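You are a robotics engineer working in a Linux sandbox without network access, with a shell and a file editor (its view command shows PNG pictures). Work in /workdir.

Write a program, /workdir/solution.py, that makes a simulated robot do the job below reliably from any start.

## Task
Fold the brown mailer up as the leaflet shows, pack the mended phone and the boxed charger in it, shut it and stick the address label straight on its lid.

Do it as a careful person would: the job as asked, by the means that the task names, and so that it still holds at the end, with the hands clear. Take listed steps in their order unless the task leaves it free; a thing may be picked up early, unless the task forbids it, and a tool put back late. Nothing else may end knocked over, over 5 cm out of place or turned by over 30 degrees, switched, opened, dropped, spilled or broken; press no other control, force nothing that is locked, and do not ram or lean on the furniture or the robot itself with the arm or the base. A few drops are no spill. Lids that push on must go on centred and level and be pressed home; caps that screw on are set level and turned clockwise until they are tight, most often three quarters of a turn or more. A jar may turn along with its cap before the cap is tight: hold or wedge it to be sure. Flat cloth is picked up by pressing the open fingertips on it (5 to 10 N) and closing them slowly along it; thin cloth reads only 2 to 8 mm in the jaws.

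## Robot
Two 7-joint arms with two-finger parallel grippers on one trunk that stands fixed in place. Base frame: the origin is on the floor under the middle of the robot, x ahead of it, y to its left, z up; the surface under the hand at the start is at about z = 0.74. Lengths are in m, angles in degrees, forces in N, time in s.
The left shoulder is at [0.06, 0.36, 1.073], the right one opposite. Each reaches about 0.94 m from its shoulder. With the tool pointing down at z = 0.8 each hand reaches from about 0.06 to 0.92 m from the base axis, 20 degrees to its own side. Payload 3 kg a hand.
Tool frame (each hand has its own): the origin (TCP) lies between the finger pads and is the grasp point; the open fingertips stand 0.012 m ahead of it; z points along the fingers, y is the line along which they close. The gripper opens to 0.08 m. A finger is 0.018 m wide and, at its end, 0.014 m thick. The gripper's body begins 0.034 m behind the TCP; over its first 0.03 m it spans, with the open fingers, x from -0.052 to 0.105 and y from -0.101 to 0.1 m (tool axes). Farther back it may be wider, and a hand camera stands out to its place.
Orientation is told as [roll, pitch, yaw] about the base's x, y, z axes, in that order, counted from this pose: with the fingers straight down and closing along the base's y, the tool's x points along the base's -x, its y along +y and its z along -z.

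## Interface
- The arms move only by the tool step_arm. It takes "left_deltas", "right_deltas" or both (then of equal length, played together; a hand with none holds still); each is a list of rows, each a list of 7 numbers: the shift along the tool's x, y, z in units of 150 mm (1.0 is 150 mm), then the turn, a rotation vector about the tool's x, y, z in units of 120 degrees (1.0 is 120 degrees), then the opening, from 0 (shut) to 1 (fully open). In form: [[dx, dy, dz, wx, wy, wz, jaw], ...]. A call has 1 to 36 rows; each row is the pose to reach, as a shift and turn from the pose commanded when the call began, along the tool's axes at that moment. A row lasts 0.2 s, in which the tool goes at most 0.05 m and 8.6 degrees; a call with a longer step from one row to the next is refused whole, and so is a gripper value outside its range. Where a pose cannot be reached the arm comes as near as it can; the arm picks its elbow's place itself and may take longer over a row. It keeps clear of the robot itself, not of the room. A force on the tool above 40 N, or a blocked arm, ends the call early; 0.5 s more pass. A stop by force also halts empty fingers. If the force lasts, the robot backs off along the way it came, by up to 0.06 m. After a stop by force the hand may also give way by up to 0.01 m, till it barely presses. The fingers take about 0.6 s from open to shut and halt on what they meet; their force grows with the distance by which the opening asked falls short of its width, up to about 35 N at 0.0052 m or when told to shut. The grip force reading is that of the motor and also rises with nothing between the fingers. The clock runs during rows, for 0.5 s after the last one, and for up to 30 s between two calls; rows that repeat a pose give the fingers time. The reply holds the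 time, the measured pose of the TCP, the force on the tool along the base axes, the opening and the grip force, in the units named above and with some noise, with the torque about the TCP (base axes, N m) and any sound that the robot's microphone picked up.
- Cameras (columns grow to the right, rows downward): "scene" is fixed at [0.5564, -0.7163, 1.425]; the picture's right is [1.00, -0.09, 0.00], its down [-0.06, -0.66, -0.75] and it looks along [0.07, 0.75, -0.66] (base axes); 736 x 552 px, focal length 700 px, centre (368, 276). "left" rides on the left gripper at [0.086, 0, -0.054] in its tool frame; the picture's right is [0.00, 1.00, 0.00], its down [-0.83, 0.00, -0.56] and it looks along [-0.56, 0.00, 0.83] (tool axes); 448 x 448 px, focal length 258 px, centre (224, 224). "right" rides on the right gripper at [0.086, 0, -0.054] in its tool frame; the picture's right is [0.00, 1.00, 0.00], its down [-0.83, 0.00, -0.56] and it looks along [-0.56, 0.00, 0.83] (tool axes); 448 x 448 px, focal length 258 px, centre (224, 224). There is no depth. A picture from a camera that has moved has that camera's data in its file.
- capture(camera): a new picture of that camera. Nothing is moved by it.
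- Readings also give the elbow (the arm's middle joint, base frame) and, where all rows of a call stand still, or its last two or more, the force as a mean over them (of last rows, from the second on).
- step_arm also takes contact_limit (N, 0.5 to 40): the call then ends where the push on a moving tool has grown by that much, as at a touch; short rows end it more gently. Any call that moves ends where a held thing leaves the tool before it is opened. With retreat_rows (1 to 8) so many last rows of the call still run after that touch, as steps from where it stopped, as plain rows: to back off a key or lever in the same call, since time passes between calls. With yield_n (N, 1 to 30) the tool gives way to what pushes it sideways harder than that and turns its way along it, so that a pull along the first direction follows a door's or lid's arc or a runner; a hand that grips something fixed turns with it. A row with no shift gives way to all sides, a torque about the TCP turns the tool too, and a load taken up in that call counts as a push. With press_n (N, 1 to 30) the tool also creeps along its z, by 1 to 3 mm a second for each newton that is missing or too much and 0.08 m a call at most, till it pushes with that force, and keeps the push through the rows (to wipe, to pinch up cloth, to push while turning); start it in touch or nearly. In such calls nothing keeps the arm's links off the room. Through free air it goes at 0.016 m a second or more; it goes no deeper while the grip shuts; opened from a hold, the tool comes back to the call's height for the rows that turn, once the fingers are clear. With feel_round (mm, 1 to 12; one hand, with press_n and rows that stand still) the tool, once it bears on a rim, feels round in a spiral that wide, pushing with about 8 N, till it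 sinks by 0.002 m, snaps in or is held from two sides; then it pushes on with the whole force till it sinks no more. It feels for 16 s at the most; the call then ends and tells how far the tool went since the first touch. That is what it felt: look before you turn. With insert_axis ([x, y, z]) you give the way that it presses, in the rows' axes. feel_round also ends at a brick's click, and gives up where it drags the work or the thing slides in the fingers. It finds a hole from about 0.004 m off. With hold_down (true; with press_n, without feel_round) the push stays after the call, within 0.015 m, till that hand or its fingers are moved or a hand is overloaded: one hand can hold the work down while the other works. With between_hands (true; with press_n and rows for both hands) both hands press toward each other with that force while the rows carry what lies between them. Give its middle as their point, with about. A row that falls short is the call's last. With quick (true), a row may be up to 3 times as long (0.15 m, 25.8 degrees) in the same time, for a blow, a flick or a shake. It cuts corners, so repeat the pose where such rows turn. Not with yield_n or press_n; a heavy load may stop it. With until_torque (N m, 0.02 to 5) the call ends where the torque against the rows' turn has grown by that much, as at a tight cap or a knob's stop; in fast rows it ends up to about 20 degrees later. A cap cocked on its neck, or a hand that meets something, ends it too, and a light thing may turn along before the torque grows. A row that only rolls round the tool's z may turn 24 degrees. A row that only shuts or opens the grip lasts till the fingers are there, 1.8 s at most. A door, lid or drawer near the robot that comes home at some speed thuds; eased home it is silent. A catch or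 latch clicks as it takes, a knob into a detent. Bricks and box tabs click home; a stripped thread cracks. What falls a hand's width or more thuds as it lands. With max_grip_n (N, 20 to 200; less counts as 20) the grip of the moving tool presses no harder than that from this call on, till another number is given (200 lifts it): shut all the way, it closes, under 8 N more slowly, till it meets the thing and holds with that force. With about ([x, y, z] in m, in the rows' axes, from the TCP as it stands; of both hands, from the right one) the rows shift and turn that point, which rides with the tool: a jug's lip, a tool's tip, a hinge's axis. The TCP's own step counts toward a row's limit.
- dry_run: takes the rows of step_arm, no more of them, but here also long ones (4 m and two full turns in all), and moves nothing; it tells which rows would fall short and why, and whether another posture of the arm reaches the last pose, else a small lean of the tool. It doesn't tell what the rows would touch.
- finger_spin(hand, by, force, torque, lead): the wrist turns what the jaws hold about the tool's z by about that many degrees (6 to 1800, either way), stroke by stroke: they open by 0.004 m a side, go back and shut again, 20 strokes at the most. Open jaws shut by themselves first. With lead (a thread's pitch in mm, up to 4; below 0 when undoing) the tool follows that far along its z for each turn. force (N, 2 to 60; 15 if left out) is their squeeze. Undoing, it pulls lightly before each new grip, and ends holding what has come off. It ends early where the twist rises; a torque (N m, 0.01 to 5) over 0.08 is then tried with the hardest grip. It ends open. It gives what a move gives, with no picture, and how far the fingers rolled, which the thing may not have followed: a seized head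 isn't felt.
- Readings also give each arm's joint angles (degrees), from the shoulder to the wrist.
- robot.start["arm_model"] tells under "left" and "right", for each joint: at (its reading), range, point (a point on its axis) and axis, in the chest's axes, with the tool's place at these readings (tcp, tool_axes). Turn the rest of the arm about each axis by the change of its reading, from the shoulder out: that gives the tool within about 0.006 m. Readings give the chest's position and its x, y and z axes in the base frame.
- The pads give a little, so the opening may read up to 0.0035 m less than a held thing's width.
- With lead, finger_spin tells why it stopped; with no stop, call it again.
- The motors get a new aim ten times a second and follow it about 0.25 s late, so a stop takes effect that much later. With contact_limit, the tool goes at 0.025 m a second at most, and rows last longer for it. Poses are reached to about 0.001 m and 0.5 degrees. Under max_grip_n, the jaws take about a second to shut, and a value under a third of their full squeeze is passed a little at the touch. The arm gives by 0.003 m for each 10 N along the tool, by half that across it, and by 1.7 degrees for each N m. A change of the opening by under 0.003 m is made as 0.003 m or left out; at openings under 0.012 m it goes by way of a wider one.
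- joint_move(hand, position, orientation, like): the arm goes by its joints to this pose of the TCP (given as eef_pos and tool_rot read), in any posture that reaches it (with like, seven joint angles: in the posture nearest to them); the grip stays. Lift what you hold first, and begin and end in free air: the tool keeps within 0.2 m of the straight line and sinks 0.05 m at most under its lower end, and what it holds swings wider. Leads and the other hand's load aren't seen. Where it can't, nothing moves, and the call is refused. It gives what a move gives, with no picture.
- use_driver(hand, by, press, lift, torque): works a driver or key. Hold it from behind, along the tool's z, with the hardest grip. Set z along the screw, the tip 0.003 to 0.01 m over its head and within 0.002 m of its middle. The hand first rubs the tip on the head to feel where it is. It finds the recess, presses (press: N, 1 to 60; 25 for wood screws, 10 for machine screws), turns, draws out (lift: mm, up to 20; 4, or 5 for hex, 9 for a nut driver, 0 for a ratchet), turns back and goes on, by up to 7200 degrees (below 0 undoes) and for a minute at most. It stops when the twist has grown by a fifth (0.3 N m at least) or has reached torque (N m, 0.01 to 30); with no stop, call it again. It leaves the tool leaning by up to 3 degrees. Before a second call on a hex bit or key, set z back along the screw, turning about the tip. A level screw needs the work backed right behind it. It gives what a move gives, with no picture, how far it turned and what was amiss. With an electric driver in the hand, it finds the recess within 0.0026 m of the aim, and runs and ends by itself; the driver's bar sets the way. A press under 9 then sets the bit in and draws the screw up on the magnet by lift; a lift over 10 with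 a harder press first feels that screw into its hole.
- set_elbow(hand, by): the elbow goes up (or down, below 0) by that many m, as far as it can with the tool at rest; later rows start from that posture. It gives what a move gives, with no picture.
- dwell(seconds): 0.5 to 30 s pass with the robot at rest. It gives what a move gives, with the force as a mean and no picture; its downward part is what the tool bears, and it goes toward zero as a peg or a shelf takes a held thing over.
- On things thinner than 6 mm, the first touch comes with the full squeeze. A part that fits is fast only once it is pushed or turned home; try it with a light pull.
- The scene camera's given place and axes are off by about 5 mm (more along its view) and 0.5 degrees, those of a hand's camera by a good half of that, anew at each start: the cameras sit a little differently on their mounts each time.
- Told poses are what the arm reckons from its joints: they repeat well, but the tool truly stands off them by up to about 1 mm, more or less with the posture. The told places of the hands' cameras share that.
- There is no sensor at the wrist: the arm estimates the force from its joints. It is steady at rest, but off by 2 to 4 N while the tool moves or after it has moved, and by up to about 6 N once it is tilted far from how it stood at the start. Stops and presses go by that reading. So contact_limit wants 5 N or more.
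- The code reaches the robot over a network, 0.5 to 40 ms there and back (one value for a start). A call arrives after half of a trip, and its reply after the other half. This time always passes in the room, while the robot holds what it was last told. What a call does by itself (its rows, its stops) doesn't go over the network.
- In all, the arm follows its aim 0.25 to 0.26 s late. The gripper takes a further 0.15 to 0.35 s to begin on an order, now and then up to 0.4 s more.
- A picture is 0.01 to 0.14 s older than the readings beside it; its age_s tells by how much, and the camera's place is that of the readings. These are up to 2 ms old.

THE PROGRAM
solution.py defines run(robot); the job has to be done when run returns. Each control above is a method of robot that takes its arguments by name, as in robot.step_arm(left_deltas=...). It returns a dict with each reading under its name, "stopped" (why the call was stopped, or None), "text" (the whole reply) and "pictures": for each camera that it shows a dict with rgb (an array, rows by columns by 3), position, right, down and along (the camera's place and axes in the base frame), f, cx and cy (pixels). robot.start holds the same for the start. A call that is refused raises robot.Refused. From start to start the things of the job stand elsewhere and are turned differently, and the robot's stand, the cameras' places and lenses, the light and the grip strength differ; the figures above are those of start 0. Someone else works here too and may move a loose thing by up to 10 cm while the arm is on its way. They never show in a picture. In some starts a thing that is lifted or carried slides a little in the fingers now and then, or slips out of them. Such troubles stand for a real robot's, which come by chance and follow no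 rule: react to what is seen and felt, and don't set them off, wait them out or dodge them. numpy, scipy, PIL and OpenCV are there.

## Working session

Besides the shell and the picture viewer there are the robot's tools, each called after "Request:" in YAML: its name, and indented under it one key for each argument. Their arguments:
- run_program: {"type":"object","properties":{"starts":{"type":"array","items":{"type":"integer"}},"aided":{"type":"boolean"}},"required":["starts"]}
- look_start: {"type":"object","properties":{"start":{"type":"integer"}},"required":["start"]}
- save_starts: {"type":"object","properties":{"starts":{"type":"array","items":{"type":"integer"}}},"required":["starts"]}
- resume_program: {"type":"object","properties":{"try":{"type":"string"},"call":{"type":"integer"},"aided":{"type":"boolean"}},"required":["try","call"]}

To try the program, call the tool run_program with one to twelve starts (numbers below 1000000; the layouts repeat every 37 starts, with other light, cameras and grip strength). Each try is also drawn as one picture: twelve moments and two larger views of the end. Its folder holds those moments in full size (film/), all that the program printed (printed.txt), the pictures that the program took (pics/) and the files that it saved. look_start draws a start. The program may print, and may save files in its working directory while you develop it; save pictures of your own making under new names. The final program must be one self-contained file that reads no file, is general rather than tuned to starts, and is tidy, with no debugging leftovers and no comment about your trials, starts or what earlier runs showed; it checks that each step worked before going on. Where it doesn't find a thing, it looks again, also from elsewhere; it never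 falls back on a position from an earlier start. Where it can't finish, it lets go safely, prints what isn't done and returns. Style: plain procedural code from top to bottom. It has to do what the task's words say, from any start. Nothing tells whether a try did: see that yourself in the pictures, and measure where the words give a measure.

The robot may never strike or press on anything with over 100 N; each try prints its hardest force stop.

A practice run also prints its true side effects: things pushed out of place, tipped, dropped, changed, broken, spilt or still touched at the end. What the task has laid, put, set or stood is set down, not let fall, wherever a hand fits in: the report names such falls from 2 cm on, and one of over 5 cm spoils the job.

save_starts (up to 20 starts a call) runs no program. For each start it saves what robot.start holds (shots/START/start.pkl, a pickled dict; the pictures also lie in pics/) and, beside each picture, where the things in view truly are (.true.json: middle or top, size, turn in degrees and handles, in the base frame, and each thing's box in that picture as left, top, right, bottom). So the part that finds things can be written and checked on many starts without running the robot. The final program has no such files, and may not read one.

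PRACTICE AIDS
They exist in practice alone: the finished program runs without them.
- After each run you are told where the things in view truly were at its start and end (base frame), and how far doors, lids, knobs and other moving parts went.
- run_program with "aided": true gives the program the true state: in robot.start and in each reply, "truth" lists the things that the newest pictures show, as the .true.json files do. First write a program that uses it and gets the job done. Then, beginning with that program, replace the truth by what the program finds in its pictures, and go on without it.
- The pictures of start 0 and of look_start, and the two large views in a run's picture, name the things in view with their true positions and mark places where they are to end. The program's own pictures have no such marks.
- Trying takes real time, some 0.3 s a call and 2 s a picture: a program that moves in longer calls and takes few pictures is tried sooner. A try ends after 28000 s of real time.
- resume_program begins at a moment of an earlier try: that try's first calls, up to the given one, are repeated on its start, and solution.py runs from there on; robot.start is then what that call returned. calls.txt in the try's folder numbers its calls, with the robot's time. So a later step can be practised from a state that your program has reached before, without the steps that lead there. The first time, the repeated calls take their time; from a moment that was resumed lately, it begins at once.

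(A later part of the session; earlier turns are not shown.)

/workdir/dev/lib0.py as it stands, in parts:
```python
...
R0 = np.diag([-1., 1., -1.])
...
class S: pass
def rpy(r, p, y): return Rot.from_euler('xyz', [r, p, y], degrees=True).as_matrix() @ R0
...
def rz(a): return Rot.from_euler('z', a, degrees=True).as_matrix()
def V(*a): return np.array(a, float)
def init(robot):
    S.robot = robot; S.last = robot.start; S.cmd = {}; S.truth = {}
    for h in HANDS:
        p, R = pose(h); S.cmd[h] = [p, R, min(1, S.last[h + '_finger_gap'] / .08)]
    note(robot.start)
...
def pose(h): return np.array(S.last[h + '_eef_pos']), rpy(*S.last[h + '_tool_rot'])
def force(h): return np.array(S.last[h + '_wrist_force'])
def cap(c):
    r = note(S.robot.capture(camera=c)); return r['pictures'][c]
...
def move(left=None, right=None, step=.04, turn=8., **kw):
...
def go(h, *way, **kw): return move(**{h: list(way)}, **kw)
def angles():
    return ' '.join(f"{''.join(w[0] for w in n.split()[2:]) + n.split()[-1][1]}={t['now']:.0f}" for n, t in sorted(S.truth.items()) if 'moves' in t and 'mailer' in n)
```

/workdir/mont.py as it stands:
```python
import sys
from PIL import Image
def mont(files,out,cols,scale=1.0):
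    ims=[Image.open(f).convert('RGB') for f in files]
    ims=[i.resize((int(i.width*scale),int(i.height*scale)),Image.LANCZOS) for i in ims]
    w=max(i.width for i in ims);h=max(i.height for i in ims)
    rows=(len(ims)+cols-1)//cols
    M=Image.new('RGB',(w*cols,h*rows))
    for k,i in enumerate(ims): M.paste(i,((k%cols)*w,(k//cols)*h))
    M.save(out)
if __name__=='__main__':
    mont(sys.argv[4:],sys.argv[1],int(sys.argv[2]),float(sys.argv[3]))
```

View /workdir/view/a.png

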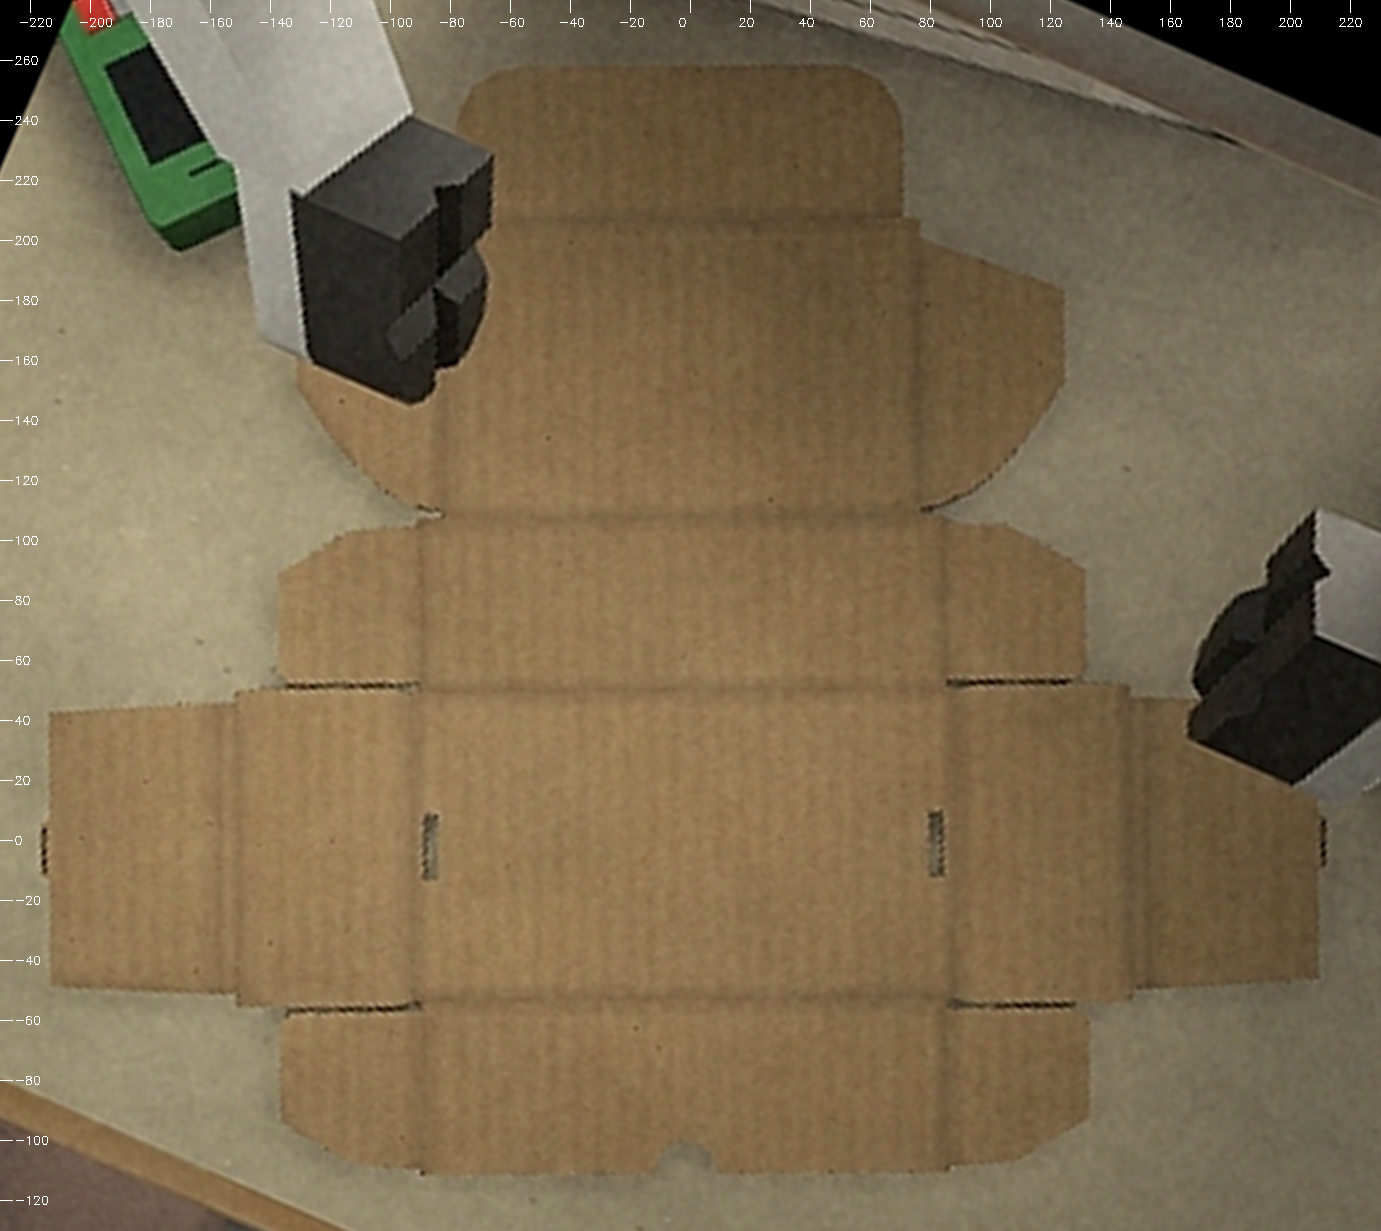

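View /workdir/view/b.png

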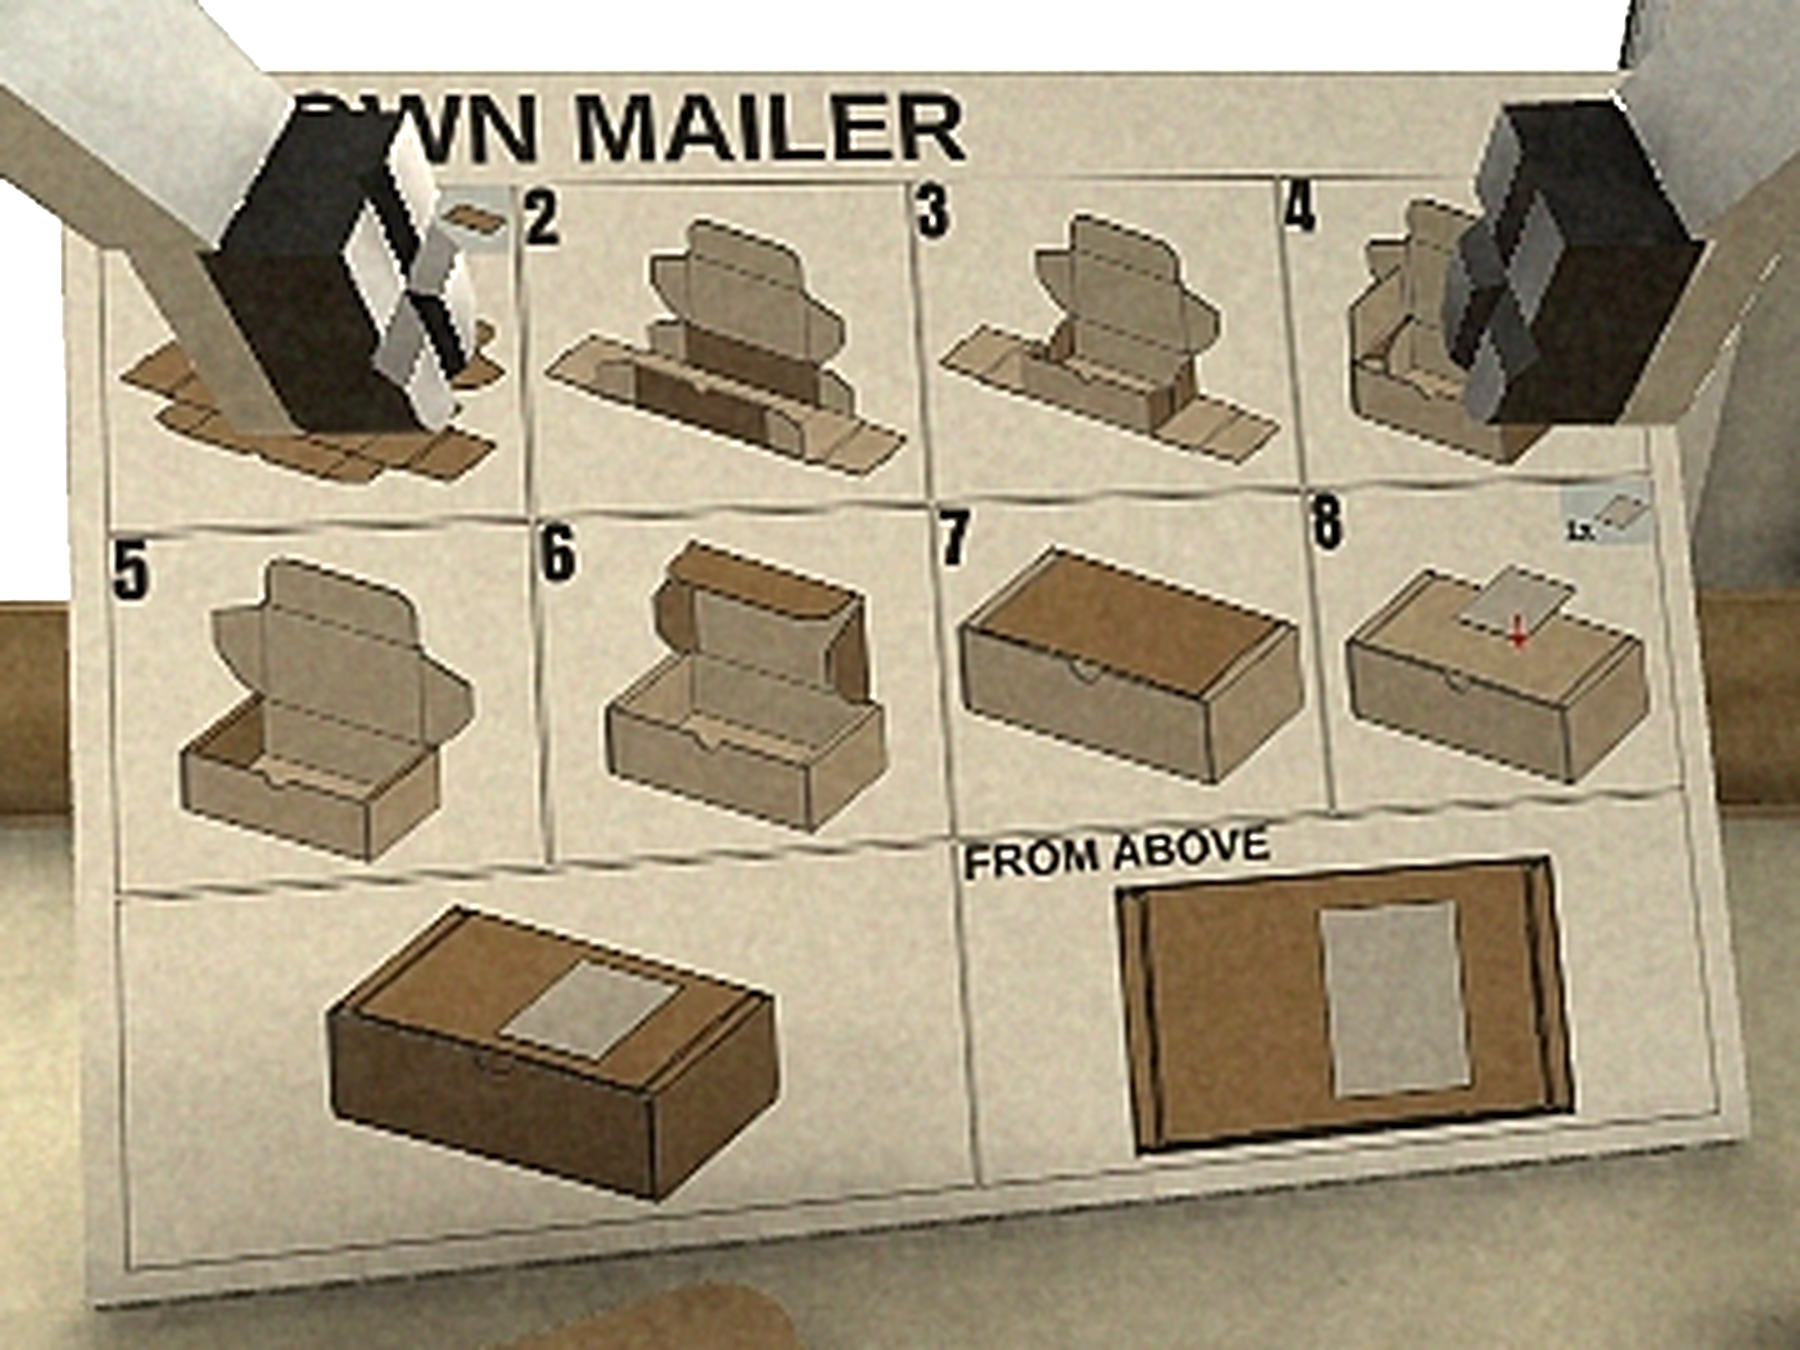

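```bash
cd /workdir; cat >> dev/lib0.py <<'E'
TZ = .74
def frame_from_truth():
    t = S.truth['brown mailer']; S.o = V(t['centre'][0], t['centre'][1], TZ); S.M = rz(t['yaw'])
def W(x, y, z): return S.o + S.M @ V(x, y, z) / 1000
def B(p): return (p - S.o) @ S.M * 1000
def tool(camdir, lean=0, leandir=0):
    """fingers down, camera side towards camdir (deg, mailer frame), body leaning by lean towards leandir"""
    ax = rz(leandir) @ V(0, 1, 0)
    return S.M @ Rot.from_rotvec(ax * np.radians(lean)).as_matrix() @ rz(camdir - 180) @ R0
def at(p, R, local=(0, 0, 12), jaw=None):
    return (W(*p) - R @ V(*local) / 1000, R, jaw)
def tip(h, local=(0, 0, 12)):
    p, R = pose(h); return B(p + R @ V(*local) / 1000).round(1)
def show(tag, h=None):
    print(tag, '| L', tip('left'), (force('left') @ S.M).round(1), '| R', tip('right'), (force('right') @ S.M).round(1))
def look(c='scene'):
    old = dict(S.truth); S.truth = {}; cap(c)
    m = S.truth.get('brown mailer')
    print('   ', angles(), '| mailer', m and (B(V(*m['centre'])).round(0), m['yaw'], m['tilt']))
    S.truth = {**old, **S.truth}
E
cat > dev/e2.py <<'E'
def run(robot):
    init(robot); frame_from_truth()
    RL = tool(180, 20, 180); RR = tool(0, 0, 0)
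    move(left=[at((-110, 20, 120), RL, jaw=0)], right=[at((50, -135, 120), RR, jaw=0)])
    go('left', at((-85, 30, 15), RL, (9, 0, 12)))
    r = go('left', at((-85, 30, -5), RL, (9, 0, 12)), contact_limit=8); show('hold')
    r = go('left', (None,), (None,), (None,), (None,), press_n=15, hold_down=True); show('hold'); print(r['text'][:200])
    L = (0, 14, 12) if (RR[:, 1] @ S.M[:, 1]) > 0 else (0, -14, 12)
    go('right', at((50, -120, 10), RR, L)); show('pre')
    go('right', at((50, -120, -5), RR, L), contact_limit=6); show('table')
    z = tip('right')[2]
    go('right', at((50, -120, z + .7), RR, L)); show('up')
    go('right', at((50, -113, z + .7), RR, L), step=.003); show('in')
    for y in (-111, -110, -109, -108):
        go('right', at((50, y, z + .7), RR, L), step=.003); show('in')
    look('right')
    for a in (5, 10, 20, 30, 45):
        rr = 56.5
        go('right', at((50, -51.5 - rr * np.cos(np.radians(a)), z + .7 + rr * np.sin(np.radians(a))), RR, L), step=.003); show(f'arc {a}')
        look('right')
    look()
E
cat dev/lib0.py dev/e2.py > solution.py
```

```text
(no output)
```

Request:
run_program:
  starts: [2]
  aided: true

```text
start 2: the program ran to its end; ended at 20 s after 24 calls; force stops 0; side effects: parcel is still touched; picture: runs/004_start2/film.png
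truly, at the start (base frame, m): brown mailer middle [0.515, -0.114, 0.741], turned -87.0 degrees; mended phone middle [0.464, 0.164, 0.748], turned -140.0 degrees; brown mailer inside top [0.519, -0.114, 0.743], turned -87.0 degrees; boxed charger middle [0.675, 0.098, 0.749], turned -34.0 degrees; address label middle [0.684, -0.37, 0.815], turned -94.0 degrees; brown mailer right inner wall middle [0.524, -0.298, 0.741], turned to -0.0 degrees (shut 90.0, open 0.0); brown mailer right wall top middle [0.522, -0.266, 0.741], turned to -0.0 degrees (shut 90.0, open 0.0); brown mailer right outer wall middle [0.521, -0.234, 0.741], turned to -0.0 degrees (shut 90.0, open 0.0); label feeder middle [0.729, -0.374, 0.777], turned -94.0 degrees; brown mailer right back ear middle [0.599, -0.22, 0.741], turned to 0.0 degrees (shut 90.0, open 0.0); keypad middle [0.615, 0.37, 0.756], turned -90.0 degrees; brown mailer right front ear middle [0.441, -0.228, 0.741], turned to -0.0 degrees (shut 90.0, open 0.0); brown mailer right lid wing middle [0.68, -0.207, 0.741], turned to 0.0 degrees (shut 90.0, open 0.0); brown mailer left lid wing middle [0.67, -0.006, 0.741], turned to 0.0 degrees (shut 90.0, open 0.0); brown mailer left inner wall middle [0.507, 0.07, 0.741], turned to -0.0 degrees (shut 90.0, open 0.0); brown mailer left back ear middle [0.589, -0.001, 0.741], turned to 0.0 degrees (shut 90.0, open 0.0)
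truly, at the end (base frame, m): brown mailer middle [0.516, -0.115, 0.741], turned -87.0 degrees; mended phone middle [0.464, 0.164, 0.748], turned -140.0 degrees; brown mailer inside top [0.52, -0.115, 0.743], turned -87.0 degrees; boxed charger middle [0.675, 0.098, 0.749], turned -34.0 degrees; brown mailer left outer wall middle [0.511, 0.005, 0.742], turned to 0.0 degrees (shut 90.0, open 0.0); brown mailer left back ear middle [0.59, -0.002, 0.742], turned to 0.0 degrees (shut 90.0, open 0.0); brown mailer front wall middle [0.436, -0.119, 0.742], turned to 0.0 degrees (shut 90.0, open 0.0); brown mailer left wall top middle [0.509, 0.037, 0.742], turned to -0.0 degrees (shut 90.0, open 0.0); brown mailer right front ear middle [0.442, -0.229, 0.742], turned to -0.0 degrees (shut 90.0, open 0.0); brown mailer back wall middle [0.597, -0.112, 0.741], turned to 0.0 degrees (shut 90.0, open 0.0); brown mailer left inner wall middle [0.508, 0.068, 0.742], turned to -0.0 degrees (shut 90.0, open 0.0); brown mailer left front ear middle [0.432, -0.009, 0.742], turned to 0.0 degrees (shut 90.0, open 0.0); brown mailer left lid wing middle [0.671, -0.008, 0.742], turned to 0.0 degrees (shut 90.0, open 0.0); brown mailer right outer wall middle [0.522, -0.235, 0.742], turned to -0.0 degrees (shut 90.0, open 0.0); brown mailer lid middle [0.675, -0.108, 0.742], turned to -0.0 degrees (shut 90.0, open 0.0); brown mailer tuck flap middle [0.751, -0.105, 0.742], turned to -0.0 degrees (shut 90.0, open 0.0)
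truly, parts that move: brown mailer right inner wall turns from 90 (shut) to 0 (open) degrees: -0 at the start, -0 to -0 on the way, -0 at the end; brown mailer right wall top turns from 90 (shut) to 0 (open) degrees: -0 at the start, -0 to -0 on the way, -0 at the end; brown mailer right outer wall turns from 90 (shut) to 0 (open) degrees: -0 at the start, -0 to -0 on the way, -0 at the end; brown mailer right back ear turns from 90 (shut) to 0 (open) degrees: 0 at the start, 0 to 0 on the way, 0 at the end; brown mailer right front ear turns from 90 (shut) to 0 (open) degrees: -0 at the start, -0 to -0 on the way, -0 at the end; brown mailer right lid wing turns from 90 (shut) to 0 (open) degrees: 0 at the start, 0 to 0 on the way, 0 at the end; brown mailer left lid wing turns from 90 (shut) to 0 (open) degrees: 0 at the start, 0 to 0 on the way, 0 at the end; brown mailer left inner wall turns from 90 (shut) to 0 (open) degrees: -0 at the start, -0 to -0 on the way, -0 at the end
 -0.6]
hold | L [-75.6  30.6   5.9] [-6.3 -3.9 13.4] | R [  50.  -135.2  119.9] [-1.1 -0.7 -0.7]
clock: 7.0
left_eef_pos: [0.5414, -0.0328, 0.7572]
left_tool_rot: [0.0, -19.9, -86.9]
left_wrist_force: [-4.2, 6.1, 13.4]
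left_mean force: [-3.54, 5.46, 11.48]
left_still pressing with: 15
left_ft_tor
pre | L [-75.4  30.7   5.9] [-5.9 -4.2 14.1] | R [  49.6 -134.4   10.3] [-0.8 -1.1 -0.7]
STOP stopped in row 1 (right hand): the force on the tool changed by as much as was asked; the commanded pose now lies on the row's line, as far along as the tool got
table | L [-75.3  30.8   5.9] [-5.8 -3.5 13.2] | R [  49.2 -134.5    0.5] [-0.5 -0.3  2.1]
up | L [-75.3  30.9   5.9] [-6.  -3.5 13.4] | R [  50.3 -134.3    0.7] [-1.2  0.5  0. ]
in | L [-75.2  30.9   5.9] [-6.  -3.4 13.5] | R [  51.  -127.2    1.3] [-1.4 -0.4 -1.4]
in | L [-75.2  30.9   5.9] [-6.  -3.7 13.9] | R [  51.1 -125.3    1.2] [-0.9 -1.9 -1.4]
in | L [-75.1  31.    5.9] [-5.6 -3.3 13.4] | R [  50.5 -124.3    1.4] [-1.1 -2.2 -1.8]
in | L [-75.1  31.    5.9] [-5.6 -3.2 13.5] | R [  50.8 -123.2    1.6] [-1.  -1.5 -2.1]
in | L [-75.1  31.    5.9] [-5.6 -3.1 13.3] | R [  50.1 -122.     1.2] [-0.2 -1.2 -1.4]
    bwa=0 fwa=0 lbea=0 lfea=0 liwa=-0 llwi=0 lowa=0 lwto=-0 li=-0 rfea=-0 rowa=-0 | mailer (array([1., 1., 1.]), -87.0, 0)
arc 5 | L [-75.1  31.    5.8] [-5.6 -3.  13.4] | R [  51.1 -122.1    5.4] [-0.3 -1.8 -2.5]
    bwa=0 fwa=0 lbea=0 lfea=0 liwa=-0 llwi=0 lowa=0 lwto=-0 li=-0 rfea=-0 rowa=-0 | mailer (array([1., 1., 1.]), -87.0, 0)
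arc 10 | L [-75.1  31.1   5.8] [-5.5 -3.  13.4] | R [  51.1 -120.8   10.7] [-1.3 -0.5 -3. ]
    bwa=0 fwa=0 lbea=0 lfea=0 liwa=-0 llwi=0 lowa=0 lwto=-0 li=-0 rfea=-0 rowa=-0 | mailer (array([1., 1., 1.]), -87.0, 0)
arc 20 | L [-75.   31.1   5.8] [-5.2 -3.4 14.2] | R [  50.5 -119.1   20.3] [ 0.  -1.1 -3.5]
    bwa=0 fwa=0 lbea=0 lfea=0 liwa=-0 llwi=0 lowa=0 lwto=-0 li=-0 rfea=-0 rowa=-0 | mailer (array([1., 1., 1.]), -87.0, 0)
arc 30 | L [-75.   31.2   5.8] [-5.2 -2.4 12.7] | R [  51.1 -114.8   29.1] [-1.3 -1.6 -2.7]
    bwa=0 fwa=0 lbea=0 lfea=0 liwa=-0 llwi=0 lowa=0 lwto=-0 li=-0 rfea=-0 rowa=-0 | mailer (array([1., 1., 1.]), -87.0, 0)
arc 45 | L [-74.9  31.2   5.8] [-5.  -2.9 13.6] | R [  50.7 -105.7   40.9] [-1.  -0.  -1.6]
    bwa=0 fwa=0 lbea=0 lfea=0 liwa=-0 llwi=0 lowa=0 lwto=-0 li=-0 rfea=-0 rowa=-0 | mailer (array([1., 1., 1.]), -87.0, 0)
    bwa=0 fwa=0 lbea=0 lfea=0 liwa=-0 llwi=0 lowa=0 lwto=-0 li=-0 rfea=-0 rowa=-0 tfl=-0 | mailer (array([1., 1., 1.]), -87.0, 0)
```

```bash
cd /workdir; cat > dev/e3.py <<'E'
def run(robot):
    init(robot); frame_from_truth()
    # right hand vertical, left camera looks at it from the side
    cam = V(.086, 0, -.054); al = V(-.5628, 0, .8266)
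    def camat(p, d, dist, up=V(0,0,1)):
        d = d / np.linalg.norm(d)
        yy = np.cross(up, d); yy /= np.linalg.norm(yy)
        best = None
        for s in (1, -1):
            y = s * yy; dn = np.cross(d, y)
            C = np.c_[y, dn, d]; Ct = np.c_[V(0,1,0), np.cross(al, V(0,1,0)), al]
            R = C @ Ct.T
            if best is None or R[2, 2] < best[2, 2]: best = R
        return (p - d * dist - best @ cam, best, 1)
    P = V(.5, -.1, .95)
    go('right', (P, rpy(0, 0, 90), 0))
    go('left', camat(P + V(0, 0, .02), V(0, -1, 0), .16)); print(S.last['text'][:300]); cap('left')
    go('right', (P, rpy(0, 0, 90), .5), (None,), (None,)); cap('left')
    go('right', (P, rpy(0, 0, 0), 0)); cap('left')
    go('right', (P + V(0, -.1, -.05), rpy(0, 0, 0), 0)); cap('left')
    go('right', (P + V(0, -.1, -.05), rpy(0, 0, 90), 1)); cap('left')
    print(S.last['text'])
E
cat dev/lib0.py dev/e3.py > solution.py
```

```text
(no output)
```

Request:
run_program:
  starts: [2]

```text
start 2: the program crashed; ended at 0 s after 0 calls; force stops 0; side effects: none; picture: runs/005_start2/film.png
truly, at the start (base frame, m): brown mailer middle [0.515, -0.114, 0.741], turned -87.0 degrees; mended phone middle [0.464, 0.164, 0.748], turned -140.0 degrees; brown mailer inside top [0.519, -0.114, 0.743], turned -87.0 degrees; boxed charger middle [0.675, 0.098, 0.749], turned -34.0 degrees; address label middle [0.684, -0.37, 0.815], turned -94.0 degrees; brown mailer right inner wall middle [0.524, -0.298, 0.741], turned to -0.0 degrees (shut 90.0, open 0.0); brown mailer right wall top middle [0.522, -0.266, 0.741], turned to -0.0 degrees (shut 90.0, open 0.0); brown mailer right outer wall middle [0.521, -0.234, 0.741], turned to -0.0 degrees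 (shut 90.0, open 0.0); label feeder middle [0.729, -0.374, 0.777], turned -94.0 degrees; brown mailer right back ear middle [0.599, -0.22, 0.741], turned to 0.0 degrees (shut 90.0, open 0.0); keypad middle [0.615, 0.37, 0.756], turned -90.0 degrees; brown mailer right front ear middle [0.441, -0.228, 0.741], turned to -0.0 degrees (shut 90.0, open 0.0); brown mailer right lid wing middle [0.68, -0.207, 0.741], turned to 0.0 degrees (shut 90.0, open 0.0); brown mailer left lid wing middle [0.67, -0.006, 0.741], turned to 0.0 degrees (shut 90.0, open 0.0); brown mailer left inner wall middle [0.507, 0.07, 0.741], turned to -0.0 degrees (shut 90.0, open 0.0); brown mailer left back ear middle [0.589, -0.001, 0.741], turned to 0.0 degrees (shut 90.0, open 0.0)
truly, at the end (base frame, m): brown mailer middle [0.515, -0.114, 0.741], turned -87.0 degrees; mended phone middle [0.464, 0.164, 0.748], turned -140.0 degrees; brown mailer inside top [0.519, -0.114, 0.743], turned -87.0 degrees; boxed charger middle [0.675, 0.098, 0.749], turned -34.0 degrees; address label middle [0.684, -0.37, 0.815], turned -94.0 degrees; brown mailer right inner wall middle [0.524, -0.298, 0.741], turned to -0.0 degrees (shut 90.0, open 0.0); brown mailer right wall top middle [0.522, -0.266, 0.741], turned to -0.0 degrees (shut 90.0, open 0.0); brown mailer right outer wall middle [0.521, -0.234, 0.741], turned to -0.0 degrees (shut 90.0, open 0.0); label feeder middle [0.729, -0.374, 0.777], turned -94.0 degrees; brown mailer right back ear middle [0.599, -0.22, 0.741], turned to 0.0 degrees (shut 90.0, open 0.0); keypad middle [0.615, 0.37, 0.756], turned -90.0 degrees; brown mailer right front ear middle [0.441, -0.228, 0.741], turned to -0.0 degrees (shut 90.0, open 0.0); brown mailer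 right lid wing middle [0.68, -0.207, 0.741], turned to 0.0 degrees (shut 90.0, open 0.0); brown mailer left lid wing middle [0.67, -0.006, 0.741], turned to 0.0 degrees (shut 90.0, open 0.0); brown mailer left inner wall middle [0.507, 0.07, 0.741], turned to -0.0 degrees (shut 90.0, open 0.0); brown mailer left back ear middle [0.589, -0.001, 0.741], turned to 0.0 degrees (shut 90.0, open 0.0)
truly, parts that move: brown mailer right inner wall turns from 90 (shut) to 0 (open) degrees: -0 at the start, -0 to -0 on the way, -0 at the end; brown mailer right wall top turns from 90 (shut) to 0 (open) degrees: -0 at the start, -0 to -0 on the way, -0 at the end; brown mailer right outer wall turns from 90 (shut) to 0 (open) degrees: -0 at the start, -0 to -0 on the way, -0 at the end; brown mailer right back ear turns from 90 (shut) to 0 (open) degrees: 0 at the start, 0 to 0 on the way, 0 at the end; brown mailer right front ear turns from 90 (shut) to 0 (open) degrees: -0 at the start, -0 to -0 on the way, -0 at the end; brown mailer right lid wing turns from 90 (shut) to 0 (open) degrees: 0 at the start, 0 to 0 on the way, 0 at the end; brown mailer left lid wing turns from 90 (shut) to 0 (open) degrees: 0 at the start, 0 to 0 on the way, 0 at the end; brown mailer left inner wall turns from 90 (shut) to 0 (open) degrees: -0 at the start, -0 to -0 on the way, -0 at the end
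Traceback (most recent call last):
  File "solution.py", line 80, in run
    init(robot); frame_from_truth()
                 ~~~~~~~~~~~~~~~~^^
  File "solution.py", line 61, in frame_from_truth
    t = S.truth['brown mailer']; S.o = V(t['centre'][0], t['centre'][1], TZ); S.M = rz(t['yaw'])
        ~~~~~~~^^^^^^^^^^^^^^^^
KeyError: 'brown mailer'
```

Request:
run_program:
  starts: [2]
  aided: true

```text
start 2: the program ran to its end; ended at 14 s after 11 calls; force stops 1, the hardest at 47 N; side effects: none; picture: runs/006_start2/film.png
truly, at the start (base frame, m): brown mailer middle [0.515, -0.114, 0.741], turned -87.0 degrees; mended phone middle [0.464, 0.164, 0.748], turned -140.0 degrees; brown mailer inside top [0.519, -0.114, 0.743], turned -87.0 degrees; boxed charger middle [0.675, 0.098, 0.749], turned -34.0 degrees; address label middle [0.684, -0.37, 0.815], turned -94.0 degrees; brown mailer right inner wall middle [0.524, -0.298, 0.741], turned to -0.0 degrees (shut 90.0, open 0.0); brown mailer right wall top middle [0.522, -0.266, 0.741], turned to -0.0 degrees (shut 90.0, open 0.0); brown mailer right outer wall middle [0.521, -0.234, 0.741], turned to -0.0 degrees (shut 90.0, open 0.0); label feeder middle [0.729, -0.374, 0.777], turned -94.0 degrees; brown mailer right back ear middle [0.599, -0.22, 0.741], turned to 0.0 degrees (shut 90.0, open 0.0); keypad middle [0.615, 0.37, 0.756], turned -90.0 degrees; brown mailer right front ear middle [0.441, -0.228, 0.741], turned to -0.0 degrees (shut 90.0, open 0.0); brown mailer right lid wing middle [0.68, -0.207, 0.741], turned to 0.0 degrees (shut 90.0, open 0.0); brown mailer left lid wing middle [0.67, -0.006, 0.741], turned to 0.0 degrees (shut 90.0, open 0.0); brown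 mailer left inner wall middle [0.507, 0.07, 0.741], turned to -0.0 degrees (shut 90.0, open 0.0); brown mailer left back ear middle [0.589, -0.001, 0.741], turned to 0.0 degrees (shut 90.0, open 0.0)
truly, at the end (base frame, m): brown mailer middle [0.515, -0.114, 0.741], turned -87.0 degrees; mended phone middle [0.464, 0.164, 0.748], turned -140.0 degrees; brown mailer inside top [0.519, -0.114, 0.743], turned -87.0 degrees; boxed charger middle [0.675, 0.098, 0.749], turned -34.0 degrees; address label middle [0.684, -0.37, 0.815], turned -94.0 degrees; brown mailer right outer wall middle [0.521, -0.234, 0.741], turned to -0.0 degrees (shut 90.0, open 0.0); brown mailer right front ear middle [0.441, -0.228, 0.741], turned to -0.0 degrees (shut 90.0, open 0.0); brown mailer right wall top middle [0.522, -0.266, 0.741], turned to -0.0 degrees (shut 90.0, open 0.0); brown mailer right inner wall middle [0.524, -0.298, 0.741], turned to -0.0 degrees (shut 90.0, open 0.0); brown mailer front wall middle [0.435, -0.118, 0.741], turned to 0.0 degrees (shut 90.0, open 0.0); brown mailer right back ear middle [0.599, -0.22, 0.741], turned to 0.0 degrees (shut 90.0, open 0.0); brown mailer back wall middle [0.596, -0.11, 0.741], turned to -0.0 degrees (shut 90.0, open 0.0); brown mailer right lid wing middle [0.68, -0.207, 0.741], turned to 0.0 degrees (shut 90.0, open 0.0); brown mailer lid middle [0.675, -0.107, 0.741], turned to -0.0 degrees (shut 90.0, open 0.0); brown mailer left front ear middle [0.431, -0.008, 0.741], turned to -0.0 degrees (shut 90.0, open 0.0); brown mailer left outer wall middle [0.51, 0.006, 0.741], turned to -0.0 degrees (shut 90.0, open 0.0)
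truly, parts that move: brown mailer right inner wall turns from 90 (shut) to 0 (open) degrees: -0 at the start, -0 to -0 on the way, -0 at the end; brown mailer right wall top turns from 90 (shut) to 0 (open) degrees: -0 at the start, -0 to -0 on the way, -0 at the end; brown mailer right outer wall turns from 90 (shut) to 0 (open) degrees: -0 at the start, -0 to -0 on the way, -0 at the end; brown mailer right back ear turns from 90 (shut) to 0 (open) degrees: 0 at the start, 0 to 0 on the way, 0 at the end; brown mailer right front ear turns from 90 (shut) to 0 (open) degrees: -0 at the start, -0 to -0 on the way, -0 at the end; brown mailer right lid wing turns from 90 (shut) to 0 (open) degrees: 0 at the start, 0 to 0 on the way, 0 at the end; brown mailer left lid wing turns from 90 (shut) to 0 (open) degrees: 0 at the start, 0 to 0 on the way, 0 at the end; brown mailer left inner wall turns from 90 (shut) to 0 (open) degrees: -0 at the start, -0 to -0 on the way, -0 at the end
clock: 6.1
left_eef_pos: [0.5, -0.0341, 1.0114]
left_tool_rot: [0.3, -56.0, -90.4]
left_wrist_force: [-2.4, -0.2, 1.9]
left_ft_torque: [0.03, -0.21, -0.06]
left_finger_gap: 0.0801
left_finger_force: 0.1
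left_joint angles: [13.0, 5.9, 21.8, 129.7, 83.2, 41.6, -122.0]
left_elbow: [0.1591, 0.3059, 1.37
STOP stopped in row 11 (right hand): the force on the tool passed its limit at 47 N (the readings are from after the stop) (hand on the other arm); the commanded pose is now the measured one
taken
```

```bash
cd /workdir; R=$(ls -d runs/* | tail -1); python3 mont.py view/a.png 3 1.4 $(ls $R/pics/*_left.png | tail -5) $R/film/11*
```

```text
(no output)
```

View /workdir/view/a.png

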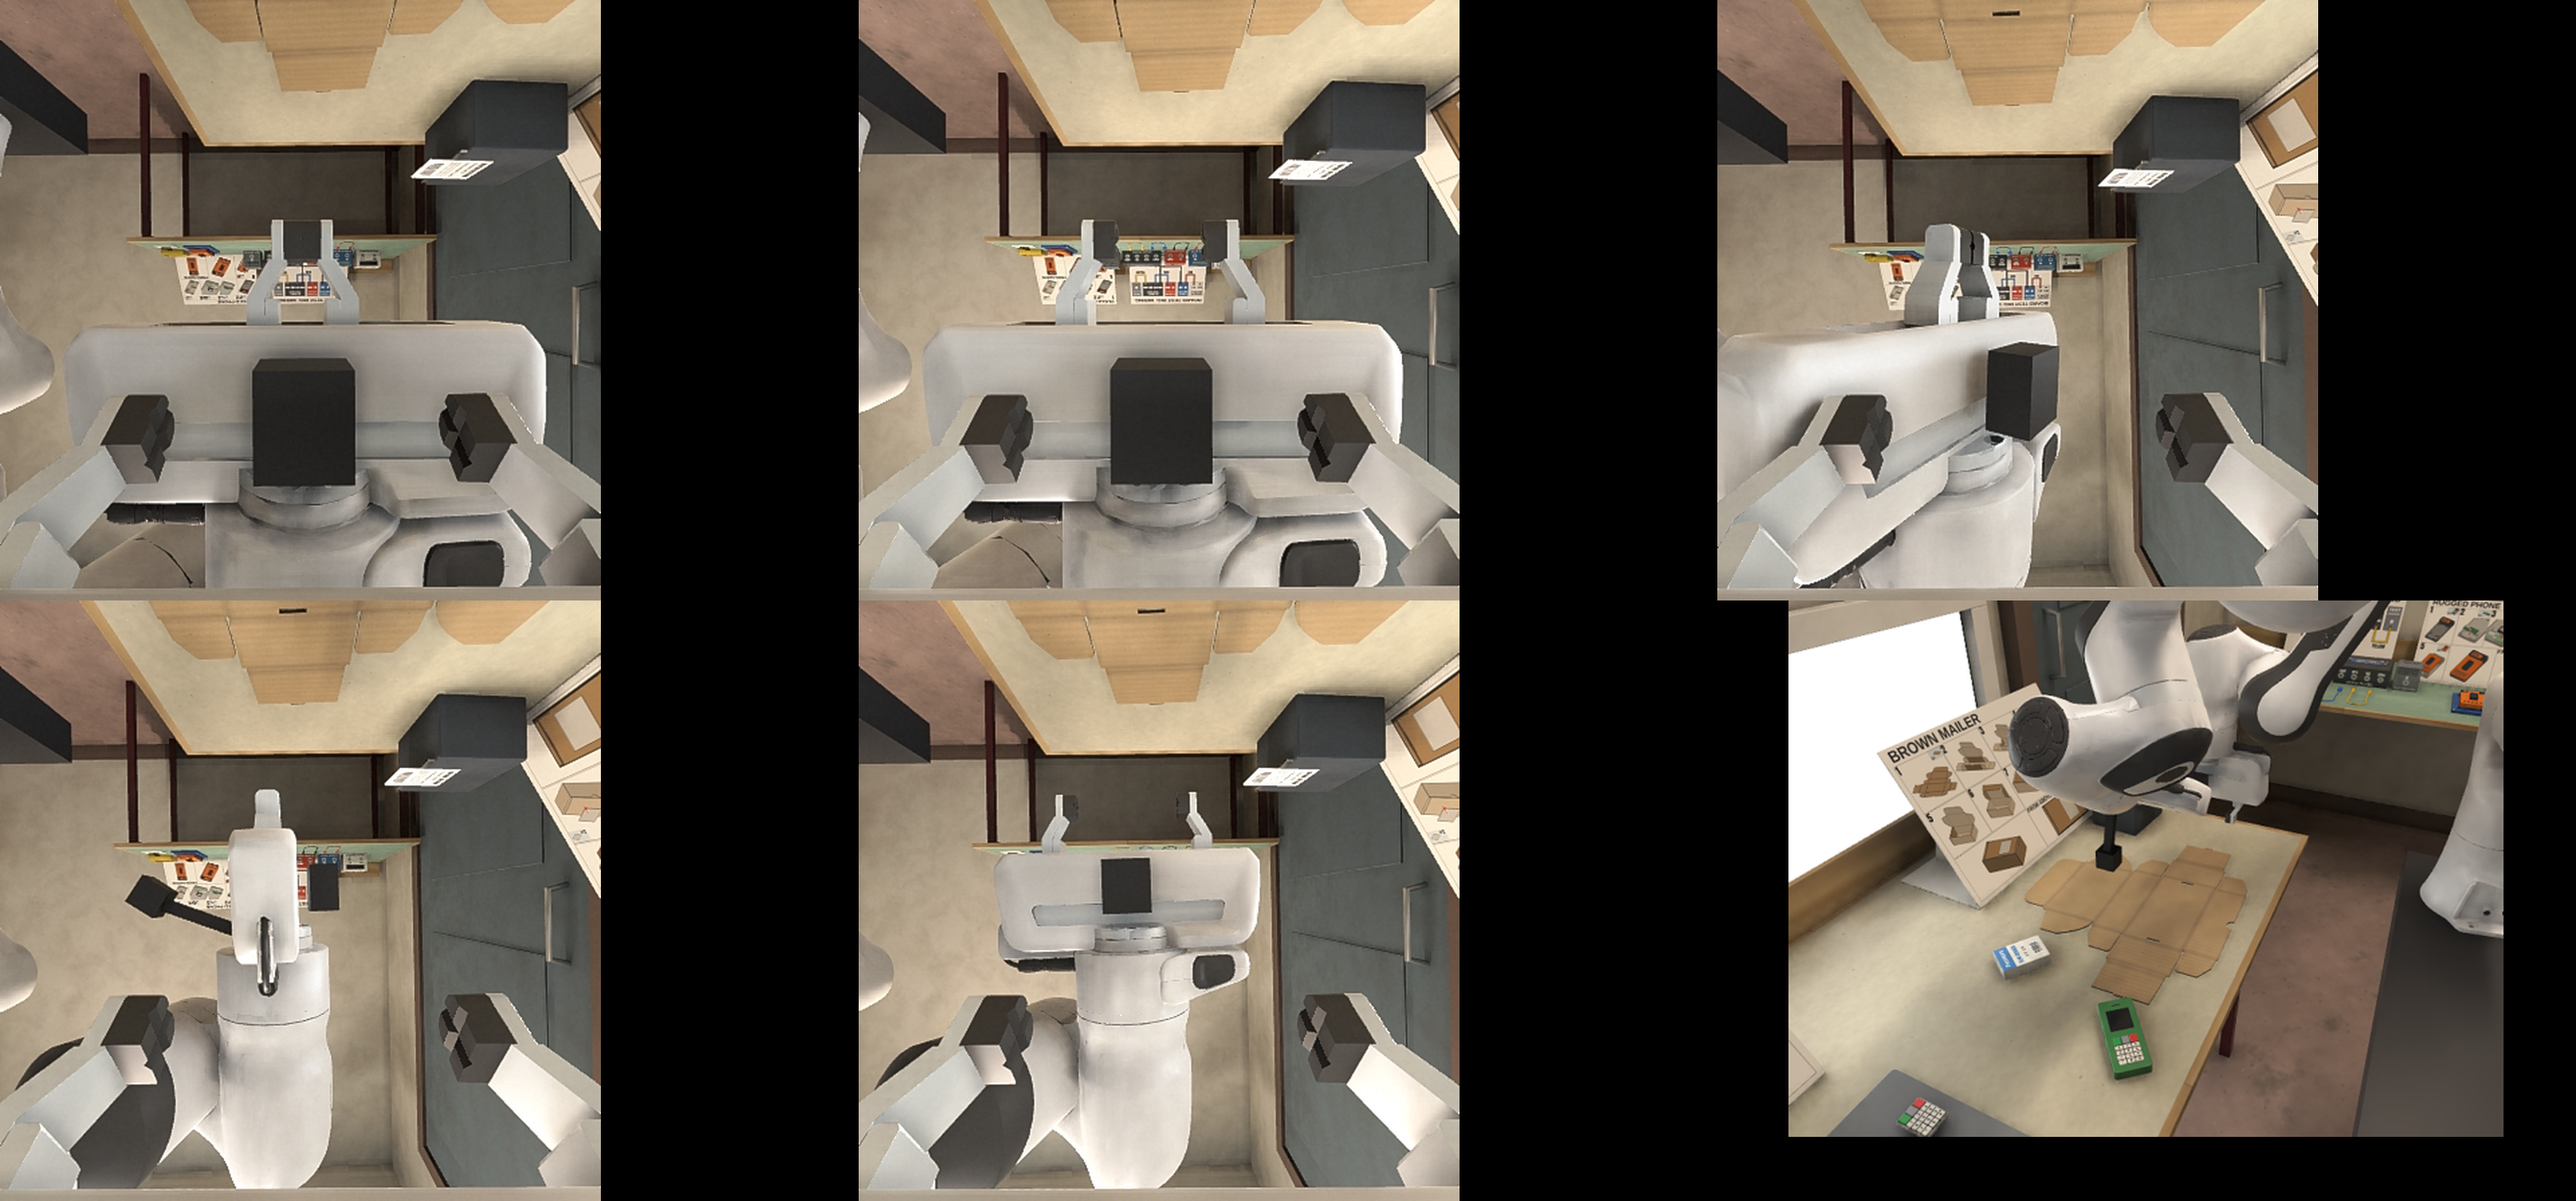

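```bash
cd /workdir; cat > dev/e2.py <<'E'
def run(robot):
    init(robot); frame_from_truth()
    RL = tool(180, 15, 180); RR = tool(0, 0, 0)
    move(left=[at((-110, 20, 120), RL, jaw=0)], right=[at((50, -135, 120), RR, jaw=0)])
    go('left', at((-75, -20, 15), RL, (9, 0, 12)))
    r = go('left', at((-75, -20, -5), RL, (9, 0, 12)), contact_limit=8)
    z = tip('left', (9, 0, 12))[2]
    go('left', at((-75, -20, z - 5), RL, (9, 0, 12)), step=.003); show('hold')
    L = (0, 13, 12) if (RR[:, 1] @ S.M[:, 1]) > 0 else (0, -13, 12)
    go('right', at((30, -120, 10), RR, L))
    go('right', at((30, -120, -5), RR, L), contact_limit=6); show('table')
    z = tip('right')[2]
    go('right', at((30, -113, z + .3), RR, L), step=.003); show('in')
    for y in (-110, -109, -108, -107):
        go('right', at((30, y, z + .3), RR, L), step=.003); show(f'in {y}')
    look('right')
    for a in (5, 10, 20, 30, 45):
        rr = 55.5
        go('right', at((30, -51.5 - rr * np.cos(np.radians(a)), z + .3 + rr * np.sin(np.radians(a))), RR, L), step=.003); show(f'arc {a}')
        look('right')
E
cat dev/lib0.py dev/e2.py > solution.py
```

```text
(no output)
```

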